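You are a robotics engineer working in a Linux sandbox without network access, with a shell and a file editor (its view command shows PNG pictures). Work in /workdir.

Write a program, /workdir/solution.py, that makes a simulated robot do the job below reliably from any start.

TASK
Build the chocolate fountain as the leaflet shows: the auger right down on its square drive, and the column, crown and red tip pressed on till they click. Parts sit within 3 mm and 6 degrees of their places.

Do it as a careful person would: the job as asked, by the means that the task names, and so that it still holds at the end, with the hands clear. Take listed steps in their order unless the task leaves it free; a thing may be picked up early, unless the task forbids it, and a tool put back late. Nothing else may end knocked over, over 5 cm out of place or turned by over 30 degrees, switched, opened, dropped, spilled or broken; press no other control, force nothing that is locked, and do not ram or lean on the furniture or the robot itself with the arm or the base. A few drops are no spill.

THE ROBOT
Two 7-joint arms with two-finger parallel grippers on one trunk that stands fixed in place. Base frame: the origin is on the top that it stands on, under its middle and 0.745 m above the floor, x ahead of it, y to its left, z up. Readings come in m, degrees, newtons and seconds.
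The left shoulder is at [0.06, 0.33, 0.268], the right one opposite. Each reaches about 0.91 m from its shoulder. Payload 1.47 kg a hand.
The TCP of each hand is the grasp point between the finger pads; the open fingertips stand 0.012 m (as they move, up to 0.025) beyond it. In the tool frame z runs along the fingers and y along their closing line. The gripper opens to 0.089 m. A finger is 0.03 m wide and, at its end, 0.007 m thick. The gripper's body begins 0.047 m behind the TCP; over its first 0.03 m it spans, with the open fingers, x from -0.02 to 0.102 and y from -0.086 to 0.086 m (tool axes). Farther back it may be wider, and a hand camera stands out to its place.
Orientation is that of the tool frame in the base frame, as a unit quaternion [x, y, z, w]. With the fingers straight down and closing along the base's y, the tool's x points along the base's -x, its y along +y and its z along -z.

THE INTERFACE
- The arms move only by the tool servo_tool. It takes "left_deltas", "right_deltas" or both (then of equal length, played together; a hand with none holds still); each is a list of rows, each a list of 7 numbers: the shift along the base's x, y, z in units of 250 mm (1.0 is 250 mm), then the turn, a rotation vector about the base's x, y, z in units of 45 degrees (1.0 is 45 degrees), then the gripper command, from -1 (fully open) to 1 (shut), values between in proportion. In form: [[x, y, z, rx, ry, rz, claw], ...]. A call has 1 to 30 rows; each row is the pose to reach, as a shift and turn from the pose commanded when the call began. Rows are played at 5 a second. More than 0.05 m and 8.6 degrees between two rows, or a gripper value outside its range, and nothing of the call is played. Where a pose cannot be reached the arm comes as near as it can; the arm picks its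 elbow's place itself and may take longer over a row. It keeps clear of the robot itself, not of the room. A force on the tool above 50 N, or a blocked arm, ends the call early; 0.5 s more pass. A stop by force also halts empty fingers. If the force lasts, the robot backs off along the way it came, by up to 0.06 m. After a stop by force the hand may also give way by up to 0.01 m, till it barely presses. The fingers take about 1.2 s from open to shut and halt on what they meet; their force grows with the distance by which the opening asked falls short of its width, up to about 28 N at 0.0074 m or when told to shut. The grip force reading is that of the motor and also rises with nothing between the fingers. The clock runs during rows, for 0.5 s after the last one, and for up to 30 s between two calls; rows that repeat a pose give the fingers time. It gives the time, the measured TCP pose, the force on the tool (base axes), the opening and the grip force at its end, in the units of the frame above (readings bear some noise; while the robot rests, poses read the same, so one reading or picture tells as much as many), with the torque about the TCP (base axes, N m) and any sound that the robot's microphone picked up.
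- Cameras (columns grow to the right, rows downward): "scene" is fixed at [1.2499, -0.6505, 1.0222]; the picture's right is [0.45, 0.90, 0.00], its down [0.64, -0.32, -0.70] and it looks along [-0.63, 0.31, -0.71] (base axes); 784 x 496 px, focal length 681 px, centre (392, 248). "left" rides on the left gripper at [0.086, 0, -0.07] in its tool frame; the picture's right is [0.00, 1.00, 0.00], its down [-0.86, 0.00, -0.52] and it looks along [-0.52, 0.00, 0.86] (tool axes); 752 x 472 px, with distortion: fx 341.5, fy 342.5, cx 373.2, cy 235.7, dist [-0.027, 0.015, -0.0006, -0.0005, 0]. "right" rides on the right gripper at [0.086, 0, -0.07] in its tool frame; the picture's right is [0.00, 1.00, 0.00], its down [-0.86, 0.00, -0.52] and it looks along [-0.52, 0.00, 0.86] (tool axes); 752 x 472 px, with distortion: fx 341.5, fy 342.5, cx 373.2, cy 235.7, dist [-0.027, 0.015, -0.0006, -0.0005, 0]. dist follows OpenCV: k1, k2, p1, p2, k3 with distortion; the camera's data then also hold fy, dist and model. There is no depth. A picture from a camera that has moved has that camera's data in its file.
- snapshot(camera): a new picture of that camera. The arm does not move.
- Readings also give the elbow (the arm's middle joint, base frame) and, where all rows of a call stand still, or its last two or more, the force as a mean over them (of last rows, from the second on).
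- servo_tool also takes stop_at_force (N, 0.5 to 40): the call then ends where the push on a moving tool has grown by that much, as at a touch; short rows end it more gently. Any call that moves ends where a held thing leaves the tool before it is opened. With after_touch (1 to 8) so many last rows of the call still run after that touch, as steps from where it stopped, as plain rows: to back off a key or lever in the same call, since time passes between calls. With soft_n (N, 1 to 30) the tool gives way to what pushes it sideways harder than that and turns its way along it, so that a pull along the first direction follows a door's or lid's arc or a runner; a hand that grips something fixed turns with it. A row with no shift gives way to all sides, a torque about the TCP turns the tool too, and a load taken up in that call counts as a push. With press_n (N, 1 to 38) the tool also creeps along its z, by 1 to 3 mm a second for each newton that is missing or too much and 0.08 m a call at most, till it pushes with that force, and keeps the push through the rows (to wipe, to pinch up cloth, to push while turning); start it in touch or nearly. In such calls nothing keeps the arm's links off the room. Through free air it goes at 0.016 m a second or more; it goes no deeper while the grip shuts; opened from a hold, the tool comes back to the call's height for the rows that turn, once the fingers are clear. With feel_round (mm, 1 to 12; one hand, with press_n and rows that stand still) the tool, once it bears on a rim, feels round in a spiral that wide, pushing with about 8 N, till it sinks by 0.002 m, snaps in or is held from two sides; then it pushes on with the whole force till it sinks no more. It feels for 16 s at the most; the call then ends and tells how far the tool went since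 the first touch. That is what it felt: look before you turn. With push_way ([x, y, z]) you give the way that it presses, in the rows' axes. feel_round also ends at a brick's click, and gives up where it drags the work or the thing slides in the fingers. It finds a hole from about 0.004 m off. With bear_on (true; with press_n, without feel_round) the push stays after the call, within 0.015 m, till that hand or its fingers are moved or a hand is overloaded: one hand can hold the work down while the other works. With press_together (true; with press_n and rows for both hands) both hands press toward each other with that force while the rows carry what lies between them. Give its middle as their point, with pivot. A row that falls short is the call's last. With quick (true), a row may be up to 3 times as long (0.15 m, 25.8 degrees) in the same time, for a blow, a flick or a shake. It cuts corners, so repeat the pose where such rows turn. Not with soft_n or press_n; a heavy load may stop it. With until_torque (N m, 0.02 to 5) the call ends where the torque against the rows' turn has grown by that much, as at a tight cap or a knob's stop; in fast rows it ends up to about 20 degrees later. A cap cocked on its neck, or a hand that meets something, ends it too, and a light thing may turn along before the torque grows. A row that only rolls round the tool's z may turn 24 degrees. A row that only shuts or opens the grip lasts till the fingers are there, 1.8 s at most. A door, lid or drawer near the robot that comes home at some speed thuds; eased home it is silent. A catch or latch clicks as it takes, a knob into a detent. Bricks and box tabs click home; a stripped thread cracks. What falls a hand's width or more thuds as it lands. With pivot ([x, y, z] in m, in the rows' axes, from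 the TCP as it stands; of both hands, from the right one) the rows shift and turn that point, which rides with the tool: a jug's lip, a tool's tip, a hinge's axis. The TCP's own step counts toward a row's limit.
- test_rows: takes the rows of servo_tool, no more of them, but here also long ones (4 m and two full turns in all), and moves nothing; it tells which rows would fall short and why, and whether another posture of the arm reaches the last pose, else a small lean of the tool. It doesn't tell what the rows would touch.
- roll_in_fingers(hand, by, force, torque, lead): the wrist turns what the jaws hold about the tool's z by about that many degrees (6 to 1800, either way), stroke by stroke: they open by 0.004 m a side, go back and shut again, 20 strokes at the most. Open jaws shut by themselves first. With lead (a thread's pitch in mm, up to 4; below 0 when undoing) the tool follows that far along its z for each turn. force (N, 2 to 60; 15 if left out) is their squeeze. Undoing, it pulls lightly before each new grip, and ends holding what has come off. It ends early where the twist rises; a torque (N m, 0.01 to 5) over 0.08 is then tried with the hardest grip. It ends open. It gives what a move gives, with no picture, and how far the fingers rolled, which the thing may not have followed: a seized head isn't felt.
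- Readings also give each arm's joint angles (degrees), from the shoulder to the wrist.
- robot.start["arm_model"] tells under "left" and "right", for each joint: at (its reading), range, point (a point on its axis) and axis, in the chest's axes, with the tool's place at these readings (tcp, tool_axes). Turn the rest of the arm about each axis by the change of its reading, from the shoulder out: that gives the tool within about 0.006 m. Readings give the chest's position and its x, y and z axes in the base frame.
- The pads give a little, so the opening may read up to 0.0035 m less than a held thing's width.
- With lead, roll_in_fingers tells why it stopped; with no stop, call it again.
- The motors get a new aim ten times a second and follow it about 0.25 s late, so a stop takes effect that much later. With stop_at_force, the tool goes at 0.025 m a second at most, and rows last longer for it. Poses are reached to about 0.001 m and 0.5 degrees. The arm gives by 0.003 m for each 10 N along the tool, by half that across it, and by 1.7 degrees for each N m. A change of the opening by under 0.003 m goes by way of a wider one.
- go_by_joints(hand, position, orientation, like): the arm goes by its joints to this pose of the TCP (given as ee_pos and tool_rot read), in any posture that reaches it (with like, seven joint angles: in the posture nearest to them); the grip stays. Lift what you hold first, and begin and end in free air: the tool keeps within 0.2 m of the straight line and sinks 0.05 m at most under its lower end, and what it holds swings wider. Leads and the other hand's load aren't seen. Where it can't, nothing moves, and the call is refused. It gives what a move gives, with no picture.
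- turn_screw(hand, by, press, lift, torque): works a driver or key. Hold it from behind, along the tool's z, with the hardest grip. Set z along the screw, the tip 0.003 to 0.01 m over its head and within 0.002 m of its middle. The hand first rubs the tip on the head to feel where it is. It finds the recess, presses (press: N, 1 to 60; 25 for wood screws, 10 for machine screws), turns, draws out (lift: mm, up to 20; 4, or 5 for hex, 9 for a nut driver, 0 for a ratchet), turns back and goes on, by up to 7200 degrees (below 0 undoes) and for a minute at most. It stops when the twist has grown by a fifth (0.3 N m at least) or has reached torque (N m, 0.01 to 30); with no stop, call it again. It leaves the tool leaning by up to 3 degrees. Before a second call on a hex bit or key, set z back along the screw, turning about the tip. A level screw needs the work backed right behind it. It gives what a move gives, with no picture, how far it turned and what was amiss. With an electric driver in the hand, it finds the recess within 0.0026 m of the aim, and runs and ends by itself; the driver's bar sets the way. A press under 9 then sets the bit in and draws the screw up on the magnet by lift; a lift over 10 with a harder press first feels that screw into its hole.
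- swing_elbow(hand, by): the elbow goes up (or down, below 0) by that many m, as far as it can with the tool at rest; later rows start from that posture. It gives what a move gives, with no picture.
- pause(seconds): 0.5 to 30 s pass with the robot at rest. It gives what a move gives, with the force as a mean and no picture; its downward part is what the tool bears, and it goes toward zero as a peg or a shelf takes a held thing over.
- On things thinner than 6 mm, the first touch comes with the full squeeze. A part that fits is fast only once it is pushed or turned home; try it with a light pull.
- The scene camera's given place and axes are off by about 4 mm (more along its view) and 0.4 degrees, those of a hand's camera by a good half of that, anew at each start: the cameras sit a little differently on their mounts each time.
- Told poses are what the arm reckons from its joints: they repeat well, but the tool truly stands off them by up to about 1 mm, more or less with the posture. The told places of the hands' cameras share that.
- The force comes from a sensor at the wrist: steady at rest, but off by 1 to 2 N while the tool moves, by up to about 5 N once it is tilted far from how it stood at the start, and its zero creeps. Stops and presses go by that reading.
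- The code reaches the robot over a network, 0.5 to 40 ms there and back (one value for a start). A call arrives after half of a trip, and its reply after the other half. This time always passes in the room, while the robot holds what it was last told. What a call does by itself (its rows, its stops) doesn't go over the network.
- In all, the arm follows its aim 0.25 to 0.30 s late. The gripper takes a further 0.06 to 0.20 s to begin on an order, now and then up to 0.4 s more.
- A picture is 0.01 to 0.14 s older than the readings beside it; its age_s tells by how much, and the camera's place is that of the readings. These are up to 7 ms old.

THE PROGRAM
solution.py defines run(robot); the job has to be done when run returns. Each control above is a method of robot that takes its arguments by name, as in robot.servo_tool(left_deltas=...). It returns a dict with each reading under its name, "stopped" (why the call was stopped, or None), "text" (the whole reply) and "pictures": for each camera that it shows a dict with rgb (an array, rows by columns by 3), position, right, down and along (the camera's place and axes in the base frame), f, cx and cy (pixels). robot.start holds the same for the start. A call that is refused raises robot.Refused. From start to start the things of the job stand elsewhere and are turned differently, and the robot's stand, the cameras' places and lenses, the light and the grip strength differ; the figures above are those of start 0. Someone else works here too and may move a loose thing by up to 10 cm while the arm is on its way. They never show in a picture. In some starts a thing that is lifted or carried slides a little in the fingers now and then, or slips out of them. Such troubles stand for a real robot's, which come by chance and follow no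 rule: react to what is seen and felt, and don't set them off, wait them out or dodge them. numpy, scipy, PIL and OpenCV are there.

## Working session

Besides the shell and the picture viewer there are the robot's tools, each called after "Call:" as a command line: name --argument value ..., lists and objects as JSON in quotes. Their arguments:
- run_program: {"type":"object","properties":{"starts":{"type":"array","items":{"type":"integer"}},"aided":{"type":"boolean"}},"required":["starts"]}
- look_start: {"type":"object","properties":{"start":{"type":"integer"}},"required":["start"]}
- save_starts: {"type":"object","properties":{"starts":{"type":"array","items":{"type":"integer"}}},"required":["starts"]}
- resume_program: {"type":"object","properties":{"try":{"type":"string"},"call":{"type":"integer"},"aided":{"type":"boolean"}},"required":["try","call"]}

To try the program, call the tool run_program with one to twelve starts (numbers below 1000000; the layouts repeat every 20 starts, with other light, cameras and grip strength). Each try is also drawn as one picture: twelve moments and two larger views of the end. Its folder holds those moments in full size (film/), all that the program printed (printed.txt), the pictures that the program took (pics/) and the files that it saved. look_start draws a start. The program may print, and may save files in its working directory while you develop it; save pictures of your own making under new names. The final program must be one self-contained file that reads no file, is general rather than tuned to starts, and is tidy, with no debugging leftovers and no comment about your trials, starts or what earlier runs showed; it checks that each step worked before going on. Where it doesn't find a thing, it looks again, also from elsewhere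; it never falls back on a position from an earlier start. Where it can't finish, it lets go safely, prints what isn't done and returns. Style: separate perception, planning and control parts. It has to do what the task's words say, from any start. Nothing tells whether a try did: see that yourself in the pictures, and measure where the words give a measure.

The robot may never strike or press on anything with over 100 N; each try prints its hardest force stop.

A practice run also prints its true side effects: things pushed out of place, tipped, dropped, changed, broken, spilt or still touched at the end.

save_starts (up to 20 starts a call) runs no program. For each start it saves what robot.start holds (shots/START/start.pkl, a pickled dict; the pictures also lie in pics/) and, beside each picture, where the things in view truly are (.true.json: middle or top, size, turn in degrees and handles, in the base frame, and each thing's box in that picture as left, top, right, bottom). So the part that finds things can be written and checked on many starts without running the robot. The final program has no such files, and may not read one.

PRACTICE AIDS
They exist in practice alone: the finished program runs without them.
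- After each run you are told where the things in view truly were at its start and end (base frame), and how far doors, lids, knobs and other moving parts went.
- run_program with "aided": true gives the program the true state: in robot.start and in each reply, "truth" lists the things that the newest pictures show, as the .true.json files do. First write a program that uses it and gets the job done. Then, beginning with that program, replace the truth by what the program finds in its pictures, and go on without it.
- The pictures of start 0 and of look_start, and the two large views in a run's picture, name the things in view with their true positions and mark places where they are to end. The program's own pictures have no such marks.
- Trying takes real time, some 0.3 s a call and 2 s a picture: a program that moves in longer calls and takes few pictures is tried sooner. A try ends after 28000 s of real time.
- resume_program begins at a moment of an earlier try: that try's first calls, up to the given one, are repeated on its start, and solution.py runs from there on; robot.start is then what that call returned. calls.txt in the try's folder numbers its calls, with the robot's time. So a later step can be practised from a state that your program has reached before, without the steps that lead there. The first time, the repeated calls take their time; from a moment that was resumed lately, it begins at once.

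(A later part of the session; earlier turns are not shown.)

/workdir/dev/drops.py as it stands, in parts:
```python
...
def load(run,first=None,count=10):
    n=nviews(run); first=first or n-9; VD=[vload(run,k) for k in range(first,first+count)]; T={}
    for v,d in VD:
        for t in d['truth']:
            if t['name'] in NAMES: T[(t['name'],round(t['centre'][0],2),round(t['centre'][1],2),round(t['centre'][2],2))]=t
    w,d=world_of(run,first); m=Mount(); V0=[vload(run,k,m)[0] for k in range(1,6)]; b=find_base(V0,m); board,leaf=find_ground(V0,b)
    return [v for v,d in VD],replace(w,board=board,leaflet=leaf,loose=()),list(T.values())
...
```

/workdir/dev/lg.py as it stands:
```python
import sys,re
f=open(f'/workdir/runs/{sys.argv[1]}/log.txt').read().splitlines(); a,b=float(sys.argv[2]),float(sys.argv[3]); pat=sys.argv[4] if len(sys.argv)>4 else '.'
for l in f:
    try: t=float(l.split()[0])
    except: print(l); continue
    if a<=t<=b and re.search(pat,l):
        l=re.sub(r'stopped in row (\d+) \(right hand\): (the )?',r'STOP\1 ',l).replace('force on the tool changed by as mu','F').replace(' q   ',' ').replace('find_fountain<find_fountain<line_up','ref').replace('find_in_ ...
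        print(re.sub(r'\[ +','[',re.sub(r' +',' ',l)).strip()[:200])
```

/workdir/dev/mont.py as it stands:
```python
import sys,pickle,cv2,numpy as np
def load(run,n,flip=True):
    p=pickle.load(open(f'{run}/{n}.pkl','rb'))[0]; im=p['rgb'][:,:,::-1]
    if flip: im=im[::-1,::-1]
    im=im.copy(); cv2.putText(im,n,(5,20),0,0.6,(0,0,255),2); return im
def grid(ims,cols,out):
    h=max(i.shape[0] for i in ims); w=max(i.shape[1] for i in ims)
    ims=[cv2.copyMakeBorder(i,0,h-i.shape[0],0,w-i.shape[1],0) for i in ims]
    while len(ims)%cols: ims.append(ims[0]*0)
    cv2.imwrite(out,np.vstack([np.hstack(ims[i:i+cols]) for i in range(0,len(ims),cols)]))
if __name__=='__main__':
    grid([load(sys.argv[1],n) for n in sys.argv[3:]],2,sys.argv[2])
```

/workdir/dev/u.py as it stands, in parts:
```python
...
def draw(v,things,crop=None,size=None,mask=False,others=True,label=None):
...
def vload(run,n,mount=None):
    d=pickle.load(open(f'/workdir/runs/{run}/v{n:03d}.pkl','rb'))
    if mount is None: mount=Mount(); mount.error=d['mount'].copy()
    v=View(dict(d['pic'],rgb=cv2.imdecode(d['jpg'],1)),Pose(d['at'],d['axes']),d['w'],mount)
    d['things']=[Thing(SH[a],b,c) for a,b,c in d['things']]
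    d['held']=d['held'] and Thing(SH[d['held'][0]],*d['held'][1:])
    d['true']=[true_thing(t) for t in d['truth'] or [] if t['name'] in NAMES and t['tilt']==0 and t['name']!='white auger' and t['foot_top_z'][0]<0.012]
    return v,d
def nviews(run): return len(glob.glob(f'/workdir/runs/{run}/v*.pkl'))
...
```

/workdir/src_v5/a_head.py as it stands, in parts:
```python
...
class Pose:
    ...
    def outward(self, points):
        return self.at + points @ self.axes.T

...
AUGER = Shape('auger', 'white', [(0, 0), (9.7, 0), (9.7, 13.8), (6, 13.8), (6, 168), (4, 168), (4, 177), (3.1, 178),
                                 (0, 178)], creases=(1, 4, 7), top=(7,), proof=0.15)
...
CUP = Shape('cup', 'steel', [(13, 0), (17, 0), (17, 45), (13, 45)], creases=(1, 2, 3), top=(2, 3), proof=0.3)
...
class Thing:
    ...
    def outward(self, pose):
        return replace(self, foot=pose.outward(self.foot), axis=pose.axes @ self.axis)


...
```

```bash
cd /workdir; python dev/lg.py 018_start203 40 260 | grep -v 'LOOK' | cut -c1-190 | head -120
```

```text
51.2 #17 follow<travel<hover [408.2 -340.1 235.1] [104.9 10. -0.2] F [-0.6 0.5 -0.3] w50.0 q [4, -21, -10, 136, 6, 68, 67]
51.2 #17 HOVER take k 2 merit 2.00 slack 17.2
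51.2 #18 locate sight<take column@[408.2 -337.4 9.7] t0.0 s0.61 moved [0.3 -0.1 -0.3] 0.0deg
52.3 #19 move<take [408.9 -338.1 234.8] [104.9 9.9 -0.2] F [0.1 0.1 -0.6] w50.0
55.4 #20 feel<take [408.8 -338.9 175.4] [104.9 10.3 0.2] F [-0.2 0.5 -0.6] w50.0
55.4 #21 locate sight<take column@[408. -337.3 9.6] t0.2 s0.63 moved [-0.4 0.4 -0.4] 0.2deg
56.9 #22 set_opening<take [408.9 -339. 175.5] [104.9 10.3 0.2] F [-0.2 0.5 -0.5] w29.3
58.3 #23 move<come_out<take [407.8 -338.8 234.4] [104.9 10.3 0.2] F [-0.6 0. -1.5] w29.3 foot[406.6 -336.8 68.9]
61.2 #24 follow<travel<hover [542.7 -256.5 272.2] [105.3 10.1 0.2] F [-0.3 0.5 -1.4] w29.3 q [8, 3, -4, 105, 10, 73, 75] foot[541.7 -255. 106.7]
61.2 #24 HOVER put_on k 3 merit 2.00 slack 22.0
61.2 #25 inhand column@[542.2 -255.1 106.6] t0.6 s0.63 moved [0.9 0.2 -0.1] 0.3deg
61.2 #25 locate ref base@[541.3 -254.8 10.1] t0.0 s0.67 moved [0.1 -0.3 0.1] 0.0deg
61.2 #25 fountain base@[541.3 -254.8 10.1] t0.0 s0.72 s0.67
62.5 #26 move<line_up<put_on [540.2 -258.1 263.9] [105.5 10.5 -0.2] F [-0.3 0.4 -1.4] w29.3 foot[540.5 -255.2 98.3]
65.3 #27 feel<lower<go_home [540.7 -257.6 239.6] [105.3 10.5 -0.1] F [-0.4 -0.1 -1.4] w29.3 foot[540.8 -255. 74. ]
68.5 #28 feel<press<go_home [540.3 -256.6 229.2] [105.5 10.5 -0.2] F [0.3 2. -0.3] w29.3 foot[540.6 -253.7 63.6] STOP13 F HEARD snap
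69.9 #29 set_opening<let_go<put_on [540.8 -258. 229.3] [105.5 10.5 -0.2] F [-0.4 0.2 -0.5] w40.1
69.9 #30 locate find_on_fountain<find_on_fountain<put_on column@[541.1 -254.2 63.9] t0.2 s0.65 moved [-0.2 0.9 -0.1] 0.2deg
69.9 #30 on fountain column True
71.4 #31 move<come_out<put_on [540.5 -257.7 272.8] [105.5 10.5 -0.2] F [-0.3 0.2 -0.3] w40.1
73.3 #32 follow<travel<hover [654.3 -173.4 271.5] [75.3 20.1 -0.5] F [-0.5 0.5 0. ] w38.0 q [11, 20, -3, 87, 21, 65, 105]
74.5 #33 follow<travel<hover [738.2 -110.7 256.1] [52.3 27.5 -0.1] F [-1. 1.1 0.7] w38.0 q [16, 32, -4, 75, 24, 52, 129]
75.6 #34 follow<travel<hover [766.5 -89. 248.9] [45.3 30.1 -0. ] F [-1.2 0.5 0.5] w38.0 q [19, 37, -6, 70, 24, 47, 137]
75.6 #34 HOVER take k 0 merit 1.56 slack 15.2
75.6 #35 locate sight<take auger@[777.1 -91.5 11. ] t3.1 s0.32 moved [2.5 -2.4 -0. ] 2.9deg
76.7 #36 move<take [766.7 -88.5 248.9] [47. 30. -3.8] F [-1.3 0.7 0.9] w38.0
79.9 #37 feel<take [766.2 -89.3 188.6] [46.9 30. -3.7] F [-1.3 1.2 0.7] w38.0
79.9 #38 locate sight<take auger@[776.1 -89.8 10.6] t2.5 s0.25 moved [-0.7 0.7 -0.4] 0.6deg
81.4 #39 set_opening<take [766.2 -88.5 188.8] [46.7 30. -3.2] F [-2. 1.8 1.1] w12.0
83.0 #40 move<come_out<take [766.2 -89.8 248.5] [46.7 30.1 -3.6] F [-1.4 0.8 0.3] w11.6 foot[777.4 -92.2 70.4]
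86.2 #41 follow<travel<hover [538. -258. 418.6] [46.6 29.6 0.1] F [-1.3 1. 0.2] w11.6 q [15, -15, -13, 110, 18, 64, 129] foot[540.9 -254.4 240.2]
86.2 #41 HOVER put_on k 0 merit 2.00 slack 3.6
86.2 #42 inhand auger@[532. -264.1 241.4] t3.4 s0.35 moved [-5.6 -5.9 1.1] 3.2deg
86.2 #42 locate ref base@[540.4 -255.1 10. ] t0.0 s0.67 moved [-0.9 -0.3 -0. ] 0.0deg
86.2 #42 fountain base@[540.3 -255.1 9.9] t0.0 s0.72 s0.67
87.5 #43 move<line_up<put_on [539.3 -257.3 417.7] [46.9 33.2 0.1] F [-1.2 0.5 0.1] w11.6 foot[541.2 -255.3 240.3]
89.4 #44 feel<lower<go_home [539.2 -256.5 404.2] [46.7 33.3 0. ] F [-1.2 1.2 1.1] w11.6 foot[541.4 -254.3 226.8] STOP7 Fc
90.9 #45 feel<lower<go_home [539.1 -256.7 404.2] [46.7 33.3 0. ] F [-1.5 1.3 1.1] w11.6 foot[541.3 -254.5 226.8] STOP5 Fc
92.3 #46 feel<put_on [539.2 -257. 417.6] [46.7 33.2 0.1] F [-1.3 1.2 0.3] w11.6 foot[541. -254.9 240.2]
92.3 #47 inhand auger@[540.8 -255.1 240.2] t0.3 s0.31 moved [-0.3 -0. 0. ] 0.1deg
92.3 #47 fountain base@[540.3 -255.1 10. ] t0.0 s0.72 s1.00
93.6 #48 move<line_up<put_on [539.4 -255.8 417.4] [46.8 32.7 -0.1] F [-1.4 1. 0.1] w11.6 foot[540.4 -255.4 240. ]
95.5 #49 feel<lower<go_home [539.7 -255.7 404.6] [46.9 32.8 -0.1] F [-1.5 0.8 0.9] w11.6 foot[540.7 -255. 227.2] STOP7 Fc
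97.0 #50 feel<lower<go_home [539.7 -255.8 404.6] [46.8 32.7 -0.1] F [-1.1 1.2 0.8] w11.6 foot[540.7 -255.4 227.2] STOP5 Fc
98.4 #51 feel<put_on [539.4 -255.9 417.5] [46.8 32.7 -0.1] F [-1.2 1.2 -0.2] w11.6 foot[540.4 -255.5 240.1]
98.4 #52 inhand auger@[540.9 -256.2 240.1] t0.5 s0.31 moved [0.3 -0.5 0. ] 0.1deg
98.4 #52 fountain base@[540.3 -255.1 10. ] t0.0 s0.72 s1.00
99.7 #53 move<line_up<put_on [538.7 -258.2 417.2] [46.4 33. 0.7] F [-1.4 0.9 0.2] w11.6 foot[539.3 -256.4 239.8]
101.7 #54 feel<lower<go_home [538.3 -257.8 404.1] [46.4 33.1 0.6] F [-1.4 0.8 1.1] w11.6 foot[539.3 -255.8 226.8] STOP7 Fc
103.2 #55 feel<lower<go_home [538.3 -257.9 404. ] [46.4 33.1 0.6] F [-1.6 1.3 1.6] w11.6 foot[539.3 -255.9 226.7] STOP5 Fc
104.6 #56 feel<put_on [538.3 -258. 417.6] [46.4 33. 0.7] F [-1.2 1.1 -0.1] w11.6 foot[538.9 -256.2 240.2]
104.6 #57 inhand auger@[539. -256.6 240.3] t0.1 s0.29 moved [-0. -0.2 0.1] 0.2deg
104.6 #57 fountain base@[540.3 -255.1 10. ] t0.0 s0.72 s1.00
105.9 #58 move<line_up<put_on [540.4 -254.8 417.2] [46.5 33. 0.6] F [-1.3 0.7 -0.1] w11.6 foot[541.2 -253.5 239.9]
107.8 #59 feel<lower<go_home [540.7 -255.2 404.3] [46.5 33.1 0.6] F [-1.4 1. 1. ] w11.6 foot[541.8 -253.7 227. ] STOP7 Fc
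109.3 #60 feel<lower<go_home [540.7 -255.3 404.3] [46.4 33.1 0.8] F [-1.2 1.3 1.4] w11.6 foot[541.4 -253.6 227. ] STOP5 Fc
110.7 #61 feel<put_on [540.8 -255.1 416.9] [46.4 33. 0.7] F [-1.6 0.9 0.3] w11.6 foot[541.5 -253.7 239.6]
110.7 #62 inhand auger@[541.4 -254. 239.7] t0.0 s0.33 moved [-0.1 -0.1 0. ] 0.1deg
110.7 #62 fountain base@[540.3 -255.1 10. ] t0.0 s0.72 s1.00
112.0 #63 move<line_up<put_on [538.1 -255.2 417.4] [46.4 33. 0.7] F [-1.3 1.1 0. ] w11.6 foot[538.7 -254.1 240.2]
114.0 #64 feel<lower<go_home [538.7 -255.3 404.4] [46.4 33.1 0.6] F [-1.1 1.1 1.1] w11.6 foot[539.7 -254. 227.2] STOP7 Fc
115.5 #65 feel<lower<go_home [538.7 -255.4 404.3] [46.4 33. 0.7] F [-1.4 1.4 1.2] w11.6 foot[539.3 -254.3 227.1] STOP5 Fc
116.9 #66 feel<put_on [538.2 -255.4 417.2] [46.4 33. 0.7] F [-1.4 1.2 0.1] w11.6 foot[538.8 -254.3 240. ]
116.9 #67 inhand auger@[538.8 -254.6 240. ] t0.2 s0.31 moved [-0.1 -0.2 0.1] 0.1deg
116.9 #67 fountain base@[540.3 -255.1 10. ] t0.0 s0.72 s1.00
118.2 #68 move<line_up<put_on [540.9 -256.6 416.9] [46.4 33. 0.7] F [-1.5 1.2 0.5] w11.6 foot[541.5 -255.8 239.7]
120.2 #69 feel<lower<go_home [541.1 -257. 404.3] [46.4 33.1 0.6] F [-1.2 1.1 1.3] w11.6 foot[542.1 -256.1 227.1] STOP7 Fc
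121.7 #70 feel<lower<go_home [541. -257.2 404.3] [46.4 33.1 0.8] F [-1. 1.4 1.2] w11.6 foot[541.6 -256.1 227.1] STOP5 Fc
123.1 #71 feel<put_on [541.1 -257. 417. ] [46.4 33. 0.7] F [-1. 0.9 0.1] w11.6 foot[541.7 -256.2 239.8]
123.1 #72 inhand auger@[541.8 -256.7 239.9] t0.2 s0.32 moved [0.1 -0.4 0. ] 0.1deg
123.1 #72 fountain base@[540.3 -255.1 10. ] t0.0 s0.72 s1.00
124.4 #73 move<line_up<put_on [538.1 -258.2 416.9] [46.1 32.9 1.2] F [-1.1 1. 0.1] w11.6 foot[537.7 -257.1 239.8]
126.5 #74 feel<lower<go_home [538.2 -258.5 404.2] [46.2 33. 1.1] F [-1.4 1.1 1.2] w11.6 foot[538.2 -257.4 227.1] STOP7 Fc
128.0 #75 feel<lower<go_home [538.1 -258.7 404.2] [46.2 33. 1.1] F [-1.7 1.4 1.4] w11.6 foot[538.1 -257.6 227.1] STOP5 Fc
129.4 #76 feel<put_on [537.8 -258.4 417. ] [46.1 32.8 1.2] F [-0.9 0.9 0.2] w11.6 foot[537.1 -257.5 239.9]
129.4 #77 inhand auger@[537.5 -258. 239.8] t0.3 s0.32 moved [0.2 -0.4 -0.1] 0.2deg
129.4 #77 fountain base@[540.3 -255.1 10. ] t0.0 s0.72 s1.00
130.7 #78 move<line_up<put_on [541.3 -253.1 416.8] [46.3 33.6 0.8] F [-1.4 1. 0.2] w11.6 foot[543.4 -251.7 239.6]
132.7 #79 feel<lower<go_home [542. -253.5 404.5] [46.4 33.6 0.8] F [-1.2 1. 1.2] w11.6 foot[544.2 -252.1 227.3] STOP7 Fc
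134.2 #80 feel<lower<go_home [541.9 -253.7 404.5] [46.3 33.6 0.8] F [-1.2 0.6 1.2] w11.6 foot[544. -252.3 227.3] STOP5 Fc
135.6 #81 feel<put_on [541.5 -253.6 416.9] [46.3 33.4 0.8] F [-1.2 1.1 -0.2] w11.6 foot[543.3 -252.6 239.7]
135.6 #81 SETBACK the auger does not go on
136.5 #82 move<come_out<start_afresh [541.5 -253.5 418.6] [46.3 33.4 0.8] F [-1.7 0.8 0.1] w11.6 foot[543.3 -252.5 241.4]
139.8 #83 follow<travel<hover [714.1 -128.1 332. ] [44.8 33.4 1.2] F [-1.4 1.3 0.3] w11.6 q [17, 20, -6, 84, 27, 49, 133] foot[715.2 -126.4 154.8]
141.1 #84 follow<travel<hover [770.8 -84.5 243.6] [44.2 32.8 1.1] F [-1.3 0.7 0. ] w11.6 q [18, 37, -4, 72, 27, 44, 135] foot[770.6 -84.4 66.4]
142.7 #85 follow<travel<hover [771.4 -84.8 243.8] [44.5 33.4 0.7] F [-1.5 0.7 0.4] w11.6 q [18, 37, -4, 73, 28, 43, 134] foot[773.4 -84.2 66.6]
142.7 #85 HOVER set_down<start_afresh k 0 merit 1.83 slack 22.0
142.7 #86 inhand auger@[772.8 -83.9 66.6] t0.4 s0.29 moved [-0.5 0.2 0. ] 0.1deg
143.9 #87 move<set_down<start_afresh [771.1 -85.2 244.3] [44.8 32.8 1.1] F [-1.6 1.1 0.3] w11.6 foot[770.5 -84.8 67.1]
145.3 #88 feel<set_down<start_afresh [771.5 -84.9 233.6] [44.8 32.8 1.1] F [-1.1 1.2 1. ] w11.6 foot[770.9 -84.5 56.4] STOP4 Fc
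146.5 #89 set_opening<let_go<set_down [771.4 -84.9 233.6] [44.3 32.9 0.9] F [-1.4 0.6 0.6] w21.7
147.5 #90 move<come_out<set_down [771.1 -84.6 243.6] [44.3 32.9 0.9] F [-0.9 0.9 0.1] w21.7
147.5 #90 SETBACK the auger came to rest sooner than it should
149.6 #91 follow<travel<survey [748.2 -89.8 258.7] [59.3 27.9 1.2] F [-0.9 1.1 -0.3] w88.7 q [14, 39, -2, 64, 25, 59, 124]
150.9 #92 follow<travel<survey [715.7 -97.1 284. ] [82.2 20.6 0.7] F [-0.5 0.1 -0.3] w88.7 q [12, 44, 0, 47, 19, 81, 109]
152.5 #93 follow<travel<survey [682.1 -105. 305.5] [104.5 12.8 0.2] F [-0.6 0.7 -0.8] w88.7 q [14, 49, 1, 32, 11, 98, 92]
153.8 #94 follow<travel<survey [659.2 -110.2 313.6] [119.9 8.1 0.7] F [0.1 0.5 -0.2] w88.7 q [16, 44, 0, 38, 7, 99, 78]
155.1 #95 follow<travel<survey [625.8 -117. 313.2] [142.3 0.4 0.1] F [-0.1 0. -0.1] w88.7 q [19, 28, 1, 65, 0, 87, 58]
156.8 #96 follow<travel<survey [571.3 -130.4 313.2] [179.9 -11.9 -0. ] F [-0.4 0.4 0.4] w88.7 q [18, 4, 5, 100, -5, 63, 25]
158.7 #98 follow<travel<survey [629.4 -238.1 314.5] [140. -10.1 -0.1] F [0.1 -0.2 0.5] w88.7 q [13, 14, -1, 86, -7, 72, 54]
159.8 #99 follow<travel<survey [652.2 -280.2 307.2] [124. -9.3 0.2] F [-0.4 0.2 0.1] w88.7 q [12, 20, -5, 79, -6, 76, 64]
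161.1 #100 follow<travel<survey [686.7 -346.5 297.9] [100.2 -7.9 -0. ] F [-0.5 0.1 -0.1] w88.7 q [7, 31, -10, 63, -2, 83, 79]
161.8 #101 follow<travel<survey [687.2 -345.3 298.6] [100.1 -7.8 -0.1] F [0.2 -0.2 0.4] w88.7 q [7, 31, -9, 63, -2, 84, 79]
164.3 #103 follow<travel<survey [499.9 -323.8 297.9] [89.7 21.9 -0.1] F [-0.8 1. -0.4] w88.7 q [1, -6, -10, 113, 21, 76, 75]
166.1 #105 follow<travel<survey [358.9 -294.4 329.4] [76.4 7.2 0. ] F [-0.1 0.1 0.5] w88.7 q [0, -36, 1, 133, 8, 81, 103]
167.2 #106 follow<travel<survey [289.9 -279. 330.1] [70.2 -0. 0.2] F [0.4 -0.1 -0.1] w88.7 q [-2, -48, 8, 138, 6, 90, 113]
169.7 #108 follow<travel<survey [351.8 -77. 298.2] [100.2 -27.6 0.2] F [0.3 -0.9 0.8] w88.7 q [2, -5, 48, 110, -16, 92, 132]
169.7 #109 locate find_on_fountain<find_on_fountain<take_stock auger@[541.7 -254.5 51.8] t0.5 s0.06 moved [1.4 0.3 -12.2] 0.5deg
169.7 #109 on fountain auger False
169.7 #109 fallen auger auger@[777.9 -84.2 66.4] t107.5 s0.61
169.7 #109 SURVEY mount [-1.8 2. 3.8] [-1.8 0.3 0.1] done 1
169.7 #109 base@[541.1 -254.4 10. ] t0.0 s0.65
169.7 #109 crown@[685. -253.5 10. ] t0.0 s0.81
169.7 #109 spacer@[331.4 -272.4 10. ] t0.0 s0.75
169.7 #109 spacer@[225.6 -224.1 7.2] t22.9 s0.76
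169.7 #109 spacer@[836.5 -264.8 10. ] t0.0 s0.71
169.7 #109 medium tier@[675.2 -82.6 10. ] t0.0 s0.64
169.7 #109 red tip@[694.3 -175.1 10. ] t0.0 s0.64
169.7 #109 large tier@[431.5 -99.4 10. ] t0.0 s0.64
169.7 #109 small tier@[303.5 -123.1 10. ] t0.0 s0.63
```

View /workdir/runs/018_start203/film.png

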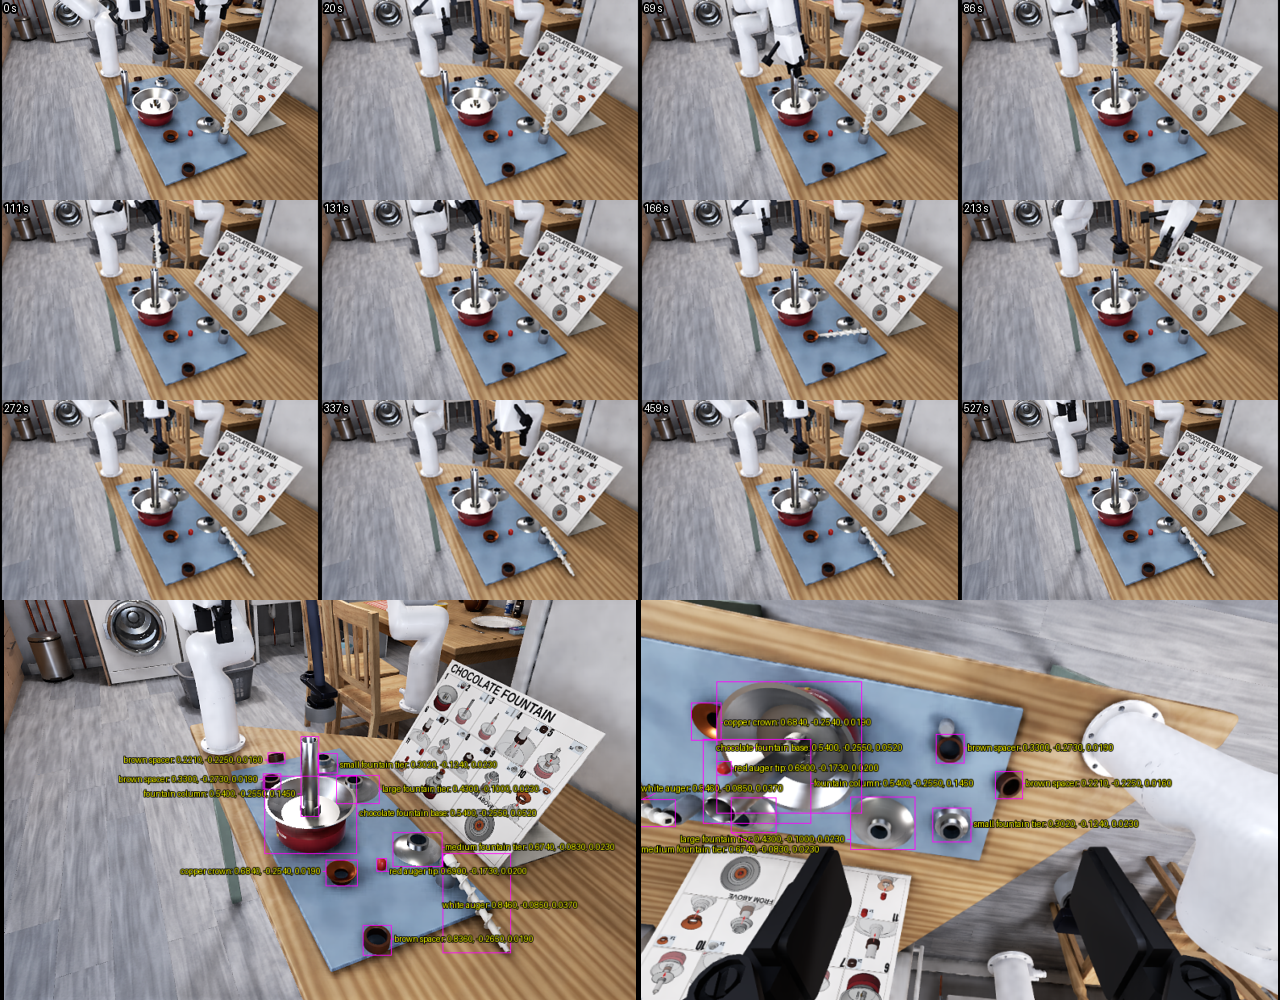

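```bash
cd /workdir && python dev/lg.py 018_start203 0 100 'LOOK|auger@|cup@' | cut -c1-150; cat > tmp/v1.py <<'EOF'
import sys; sys.path.insert(0,'/workdir/dev')
from u import *
run='018_start203'; ims=[]
for n in (10,11,12,13):
    v,d=vload(run,n)
    T=[t for t in d['things'] if t.shape in(AUGER,CUP)] if not d['held'] else [d['held'].outward(v.tool)]
    im=draw(v,T,label=str(n)); ims.append(im)
cv2.imwrite('tmp/o.png',np.vstack([np.hstack(ims[:2]),np.hstack(ims[2:])]))
EOF
python tmp/v1.py
```

```text
9.0 #3 LOOK 1 survey<start_afresh
15.2 #9 LOOK 2 survey<start_afresh
17.7 #11 LOOK 3 survey<start_afresh
20.7 #14 LOOK 4 survey<start_afresh
23.2 #16 LOOK 5 survey<start_afresh
23.2 #16 auger@[771.4 -85.9 10.9] t0.2 s0.36
23.2 #16 cup@[771.6 -84.3 10. ] t0.0 s0.49
51.2 #18 LOOK 6 sight<take
55.4 #21 LOOK 7 sight<take
61.2 #25 LOOK 8 line_up<put_on
69.9 #30 LOOK 9 put_on
75.6 #35 LOOK 10 sight<take
75.6 #35 locate sight<take auger@[777.1 -91.5 11. ] t3.1 s0.32 moved [2.5 -2.4 -0. ] 2.9deg
79.9 #38 LOOK 11 sight<take
79.9 #38 locate sight<take auger@[776.1 -89.8 10.6] t2.5 s0.25 moved [-0.7 0.7 -0.4] 0.6deg
86.2 #42 LOOK 12 line_up<put_on
86.2 #42 inhand auger@[532. -264.1 241.4] t3.4 s0.35 moved [-5.6 -5.9 1.1] 3.2deg
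92.3 #47 LOOK 13 line_up<put_on
92.3 #47 inhand auger@[540.8 -255.1 240.2] t0.3 s0.31 moved [-0.3 -0. 0. ] 0.1deg
98.4 #52 LOOK 14 line_up<put_on
98.4 #52 inhand auger@[540.9 -256.2 240.1] t0.5 s0.31 moved [0.3 -0.5 0. ] 0.1deg
```

View /workdir/tmp/o.png

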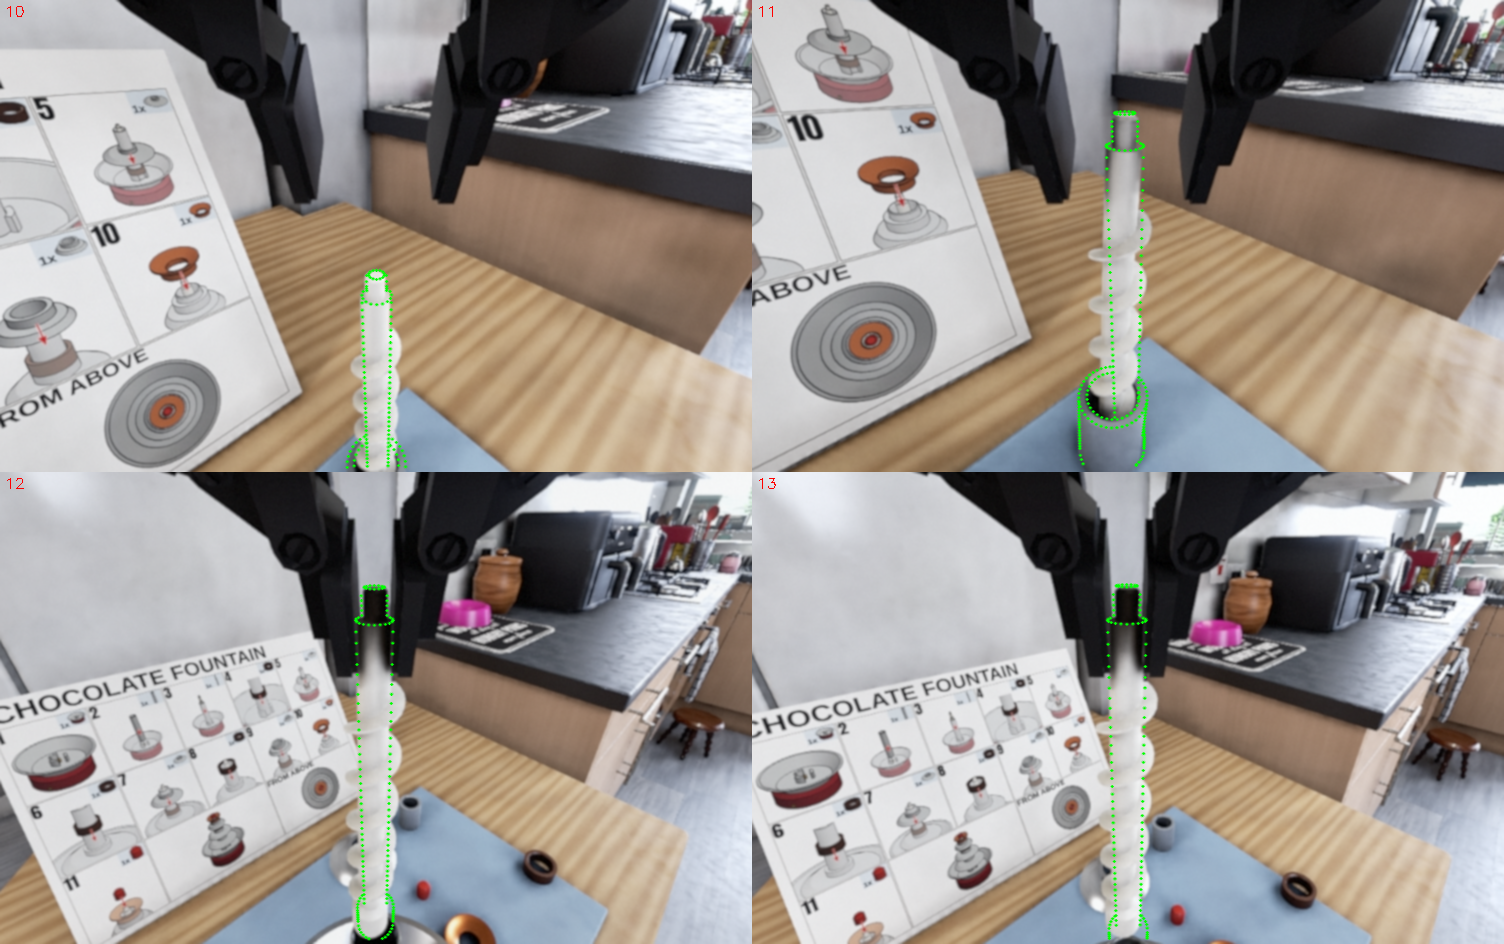

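```bash
cd /workdir && python dev/lg.py 018_start203 170 330 | grep -v -E 'LOOK|travel<survey|spacer@|tier@|crown@|tip@|peg@' | cut -c1-190 | head -60; grep -h -E 'inhand auger|HOVER put_on' runs/01[4-8]*/log.txt | grep -c 'inhand auger'; for r in runs/01[4-8]*; do echo $(basename $r) $(grep -E 'inhand auger' $r/log.txt | sed -E 's/.* (s[0-9.-]+) .*moved (.*)/\1 \2/' | head -3 | tr -s ' ' | tr '\n' '|') $(grep -B12 -m1 'inhand auger' $r/log.txt | grep 'set_opening<take' | sed -E 's/.*\] (\[.*\]) F.*/\1/' | tr -s ' '); done
```

```text
191.4 #110 follow<travel<hover [496.1 -133.2 365.3] [84.2 -13.5 1.7] F [0.3 0. -0.1] w38.4 q [-4, 10, 38, 82, -16, 98, 129]
192.5 #111 follow<travel<hover [543.9 -150.6 347.3] [79.2 -8.8 1.6] F [0.6 -0.7 0.7] w38.4 q [-5, 16, 36, 78, -15, 94, 130]
194.3 #112 follow<travel<hover [658.3 -194.5 163.7] [66.4 2.4 2.8] F [-0.3 0.7 0.4] w38.4 q [-10, 35, 30, 83, -14, 66, 134]
195.4 #113 follow<travel<hover [696.6 -211.1 100.4] [62. 6.8 2.9] F [-0.3 0.2 0.1] w38.4 q [-11, 44, 27, 80, -13, 57, 133]
195.4 #113 HOVER take k 2 merit -1.62 slack 0.0
195.4 #114 locate sight<take auger@[777.8 -84. 66.1] t106.0 s0.53 moved [-0. -1.2 1.9] 1.4deg
196.6 #115 move<take [696.6 -210.8 105.8] [62.6 5.1 3.5] F [-0.7 0. 0.1] w38.4
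199.8 #116 feel<take [697.7 -211.1 45.4] [62.1 5.1 2.9] F [-0.5 0.1 -0.1] w38.4
199.8 #117 locate sight<take auger@[777.3 -84.8 66.7] t106.6 s0.55 moved [-0.4 -0.5 -0.2] 0.6deg
200.9 #118 feel<take [696.3 -211.6 44. ] [62.7 5.6 3.4] F [-0.8 0.6 -0.4] w38.4
202.2 #119 set_opening<take [696.5 -211.7 44.2] [62.6 5.6 3.4] F [-0.2 0.3 0.1] w16.7
203.6 #120 move<come_out<take [696.2 -211.8 101. ] [62.7 5.6 3.6] F [-0.7 -0.2 -0.6] w16.7 foot[765.6 -78.5 124.4]
203.6 #120 SETBACK the hand finds no way there
206.2 #121 follow<travel<hover [696.6 -212.4 180.9] [62.7 5.6 3.6] F [-0.6 -0.1 -0.2] w16.7 q [-10, 41, 29, 71, -12, 71, 133] foot[766. -79.1 204.3]
208.1 #122 follow<travel<hover [696.1 -211.8 296.5] [62.7 5.6 3.6] F [-0.5 0.4 -0.6] w16.7 q [-5, 41, 27, 49, -11, 90, 132] foot[765.5 -78.5 319.9]
209.7 #123 follow<travel<hover [698.3 -206.4 338.4] [59.8 2.6 -3. ] F [-0.4 0.1 -0.4] w16.7 q [1, 40, 20, 43, -13, 93, 136] foot[774. -75.4 354.1]
211.6 #124 follow<travel<hover [703.9 -193.1 337.4] [51.7 -6.7 -22.9] F [-0.4 -0.4 0.8] w16.7 q [12, 33, 12, 57, -30, 84, 151] foot[795.2 -71.8 327.7]
212.9 #125 follow<travel<hover [709.6 -177.9 338.9] [43.3 -15.6 -42.2] F [0. -0.4 1. ] w16.7 q [25, 39, 4, 53, -47, 89, 161] foot[813.4 -72.2 304.4]
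214.3 #126 follow<travel<hover [715.9 -165. 337. ] [35. -24.4 -62.1] F [-0.1 -0.2 1.6] w16.7 q [35, 49, -3, 47, -61, 96, 163] foot[826.1 -78.3 278. ]
215.6 #127 follow<travel<hover [722.1 -149.2 337.6] [26.4 -33.3 -81.8] F [0.3 -0.5 1.2] w16.7 q [40, 59, -10, 42, -71, 100, 158] foot[832.5 -84.8 255.2]
216.8 #128 follow<travel<hover [726.9 -135.3 338. ] [18.2 -42.5 -101.1] F [0. -0.1 1.7] w16.7 q [44, 60, -16, 50, -81, 98, 155] foot[829.5 -92.4 234.2]
218.1 #129 follow<travel<hover [734.1 -122.4 336.9] [10.3 -51.7 -120.9] F [-0.7 0.5 1.8] w16.7 q [47, 55, -17, 66, -92, 93, 153] foot[821.8 -98.8 214.9]
221.5 #130 follow<travel<hover [750.7 -79.3 217.9] [-14.9 -78.5 -179.7] F [-2.1 1.2 2.4] w16.7 q [48, 45, -19, 95, -122, 66, 155] foot[771.8 -84.8 67.4]
221.5 #130 HOVER set_down<start_afresh k 0 merit 1.59 slack 16.2
221.5 #131 inhand auger@[782.8 -89.3 64.9] t2.9 s0.48 moved [7.1 -3. -2.6] 2.7deg
222.7 #132 move<set_down<start_afresh [746.4 -77.2 221.3] [-15. -81.3 180. ] F [-1.7 1.4 2.4] w16.7 foot[771.1 -85.3 66.8]
224.3 #133 feel<set_down<start_afresh [747. -76.7 207.6] [-14. -81.3 -179. ] F [-1.5 1.3 3.3] w16.7 foot[771.7 -84.4 53.1] STOP4 Fc
225.2 #134 set_opening<let_go<set_down [746. -76.4 207.7] [-14. -81.3 -179. ] F [-1.5 1. 2.8] w21.7
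226.2 #135 move<come_out<set_down [746.3 -76.2 216.9] [-14. -81.3 -179. ] F [-1.9 1.1 2.5] w21.7
226.2 #135 SETBACK the auger came to rest sooner than it should
243.6 #142 raise_elbow<follow<travel [638.5 -256.5 311.2] [133.4 -9.9 -0. ] F [-0.6 -0.1 0.2] w88.3 q [34, 18, -30, 84, 1, 73, 52]
254.2 #152 locate find_on_fountain<find_on_fountain<take_stock auger@[540.7 -255.3 55.4] t0.8 s0.16 moved [-1.5 -1.1 -8.6] 0.8deg
254.2 #152 on fountain auger False
254.2 #152 fallen auger auger@[853.2 -43.2 19. ] t59.8 s0.34
276.1 #158 raise_elbow<follow<travel [329. -186.3 295.7] [-146.3 -18. 0.2] F [-0.9 0.4 0.4] w88.3 q [37, -51, -8, 151, -6, 61, 0]
279.6 #160 raise_elbow<follow<travel [420.3 -212.2 276.4] [-89.8 -10. -0.2] F [-0.8 0.3 -0.1] w88.3 q [53, -26, -34, 130, -5, 68, -67]
286.0 #167 raise_elbow<follow<travel [679.8 -213.9 282.3] [-105. -8.9 -0.3] F [-0.7 0.4 -0.1] w88.3 q [29, 33, -34, 68, 26, 81, -78]
290.5 #171 raise_elbow<follow<travel [682.1 -220.6 306.2] [-172.8 -4.5 0.2] F [-0.9 0.2 0.1] w88.3 q [33, 33, -37, 65, 19, 82, -7]
296.3 #176 raise_elbow<follow<travel [683.1 -227.2 317.8] [105.2 0.8 0.1] F [-0.7 -0.2 -0.3] w88.3 q [28, 41, -40, 49, 26, 96, 73]
298.5 #178 raise_elbow<follow<travel [684.1 -230.8 317.4] [82.4 2.7 -0.2] F [-0.4 0. 0.3] w88.3 q [25, 38, -33, 53, 22, 92, 97]
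306.3 #184 raise_elbow<follow<travel [386.8 -302.9 293.8] [142.2 -13.7 0.4] F [-0.4 0. 0.7] w88.3 q [27, -38, -12, 141, -20, 70, 61]
307.3 #186 locate find_on_fountain<find_on_fountain<take_stock auger@[541. -255. 54.6] t0.6 s0.12 moved [-0.9 -1.1 -9.4] 0.6deg
307.3 #186 on fountain auger False
307.3 #186 fallen auger auger@[766.4 -88.8 70.9] t112.3 s0.50
307.3 #186 SURVEY mount [-0.9 1.8 3. ] [-2. -1.2 0.1] done 1
307.3 #186 base@[541.4 -254.7 10. ] t0.0 s0.68
307.3 #186 auger@[766.7 -88.6 70.4] t112.2 s0.50
307.3 #186 cup@[771.6 -84.3 10. ] t0.0 s0.49
307.3 #186 SETBACK no auger is to be seen within reach
55
014_start60 s0.35 [-0.6 -0.3 -0.1] 0.8deg| [-15.9 20.9 2.4]
014_start62 s0.43 [-0.7 -1.8 -0.3] 0.2deg| [ 0. 29.9 -0.1]
014_start63 s0.46 [2.3 1.5 0.2] 0.6deg| [45. 29.5 -0.2]
014_start66 s0.45 [-0.9 -2. -0.1] 1.0deg| [-13.4 31.1 -3.2]
014_start67
014_start68 s0.47 [ 0.2 2.4 -0. ] 0.9deg| [60. 29.6 -0.1]
014_start69 s0.39 [-1.2 -0.5 0. ] 0.2deg| [ 0.3 30.3 -0.5]
014_start71 s0.36 [1.4 0.7 0.2] 0.5deg| [60.3 30.1 -0.2]
014_start73 s0.41 [-2.1 -1.5 0. ] 0.5deg| [ 0. 31. -0.1]
014_start74 s0.42 [ 0.2 -0.6 -0.4] 0.7deg| [-13.6 29.9 -2.9]
014_start75 s0.46 [ 1.9 1.9 -0. ] 1.4deg| [45.2 28.6 -0.1]
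014_start77 s0.39 [ 0.2 -1.3 -0.2] 0.6deg| [ 1.1 30.6 -2.5]
015_start2001
015_start2004
015_start2025
015_start2030 s0.41 [ 0.5 1.1 -0.1] 0.3deg| [-14. 21.4 -2.9]
015_start2052 s0.43 [1.1 4.2 0.7] 2.9deg| [59.9 26.7 0.1]
015_start2076 s0.43 [-0.3 1.9 -0.2] 0.6deg| [60.1 29.5 -0.1]
015_start2118 s0.45 [0.9 0.2 0.2] 0.5deg| [44.7 30.3 -0.2]
015_start2159 s0.45 [ 0.2 1.5 -0.3] 0.6deg| [-0.1 29.7 0. ]
015_start2170 s0.39 [0.4 2.2 0.4] 0.4deg| [60.1 30. -0.2]
015_start2181 s0.34 [-0.3 1.7 0.3] 0.3deg| [ 0.1 29.9 0.2]
015_start87 s0.43 [-0. 2.6 -0.1] 1.3deg| [60.1 28.5 -0. ]
015_start97 s0.38 [-1.9 1.8 -0.1] 0.8deg| [ 1.3 29.6 -2.2]
016_start117 s0.57 [-0.6 -1.4 -0.1] 0.4deg| [94. 51.2 0.2]
016_start2002
016_start2005
016_start2008
016_start2013
016_start2016
016_start2023 s0.42 [ 0.6 -0.3 -0. ] 0.2deg| [90.4 10.1 0.1]
016_start2025
016_start2036
017_start2021 s0.38 [ 0.8 -2.4 -0.4] 0.5deg|s0.41 [-0.2 0.1 -0.1] 0.1deg|s0.37 [-0.1 -0.2 -0.1] 0.2deg| [-112.1 2.4 33. ]
017_start2023 s0.52 [ 1. -3. -0.1] 0.2deg|
017_start2025 s0.34 [ 0.1 0. -0. ] 0.2deg| [19.3 7.3 37.5]
017_start2028 s0.35 [-0.5 -0.3 -0. ] 0.4deg| [-99.5 16.7 47.1]
017_start2030 s0.39 [-0.8 1. -0.2] 0.5deg| [60.3 30.7 0. ]
017_start2036 s0.29 [-0.4 -0.3 0. ] 0.2deg| [89.8 10.1 0.5]
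018_start200 s0.44 [ 1.1 -0.6 0.1] 0.4deg|
018_start201 s0.43 [-1.2 2.5 0.3] 0.4deg| [-0.2 29.5 0.2]
018_start202 s0.45 [-1.7 0.9 -0.3] 0.5deg| [ 1.4 30.2 -3.1]
018_start203 s0.35 [-5.6 -5.9 1.1] 3.2deg|s0.31 [-0.3 -0. 0. ] 0.1deg|s0.31 [ 0.3 -0.5 0. ] 0.1deg| [46.7 30. -3.2]
018_start204 s0.43 [-0.5 -1.1 -0.3] 0.7deg|
018_start205 s0.46 [ 0.7 -1.3 -0.7] 0.5deg| [ 1.7 30.3 -2.5]
018_start206 s0.44 [-1.8 -0.1 0.5] 0.7deg|
018_start207 s0.43 [ 0.5 0.6 -0.1] 0.6deg|
018_start208 s0.44 [0.9 1.3 0.1] 0.4deg| [59.6 29.9 0.1]
018_start209 s0.39 [-1.4 0.2 -0.1] 0.5deg| [ 1.2 29.6 -2.5]
018_start210 s0.43 [-0.6 1.8 -0.1] 0.8deg| [60.3 29.9 0.1]
018_start211 s0.41 [-1.1 -0.5 -0. ] 0.5deg| [60. 31. 0.1]
```

```bash
cd /workdir && cat > tmp/v2.py <<'EOF'
import sys; sys.path.insert(0,'/workdir/dev')
from u import *
def find(run,who,k=0):
    return [n for n in range(1,nviews(run)+1) if (lambda d:d['who'].startswith(who) and d['held'] and d['held'][0]=='auger')(pickle.load(open(f'/workdir/runs/{run}/v{n:03d}.pkl','rb')))][k]
ims=[]
for run in ('018_start203','016_start117','017_start2036','018_start200','017_start2028'):
    n=find(run,'line_up'); v,d=vload(run,n); print(run,n)
    im=v.rgb[::-1,::-1,::-1][:,290:465]; im=(255*(im/255)**1.5).astype(np.uint8)
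    ims.append(cv2.resize(im,None,fx=2.2,fy=2.2,interpolation=cv2.INTER_CUBIC))
cv2.imwrite('tmp/o.png',np.hstack(ims))
EOF
python tmp/v2.py
```

```text
018_start203 12
016_start117 19
017_start2036 19
018_start200 12
017_start2028 19
```

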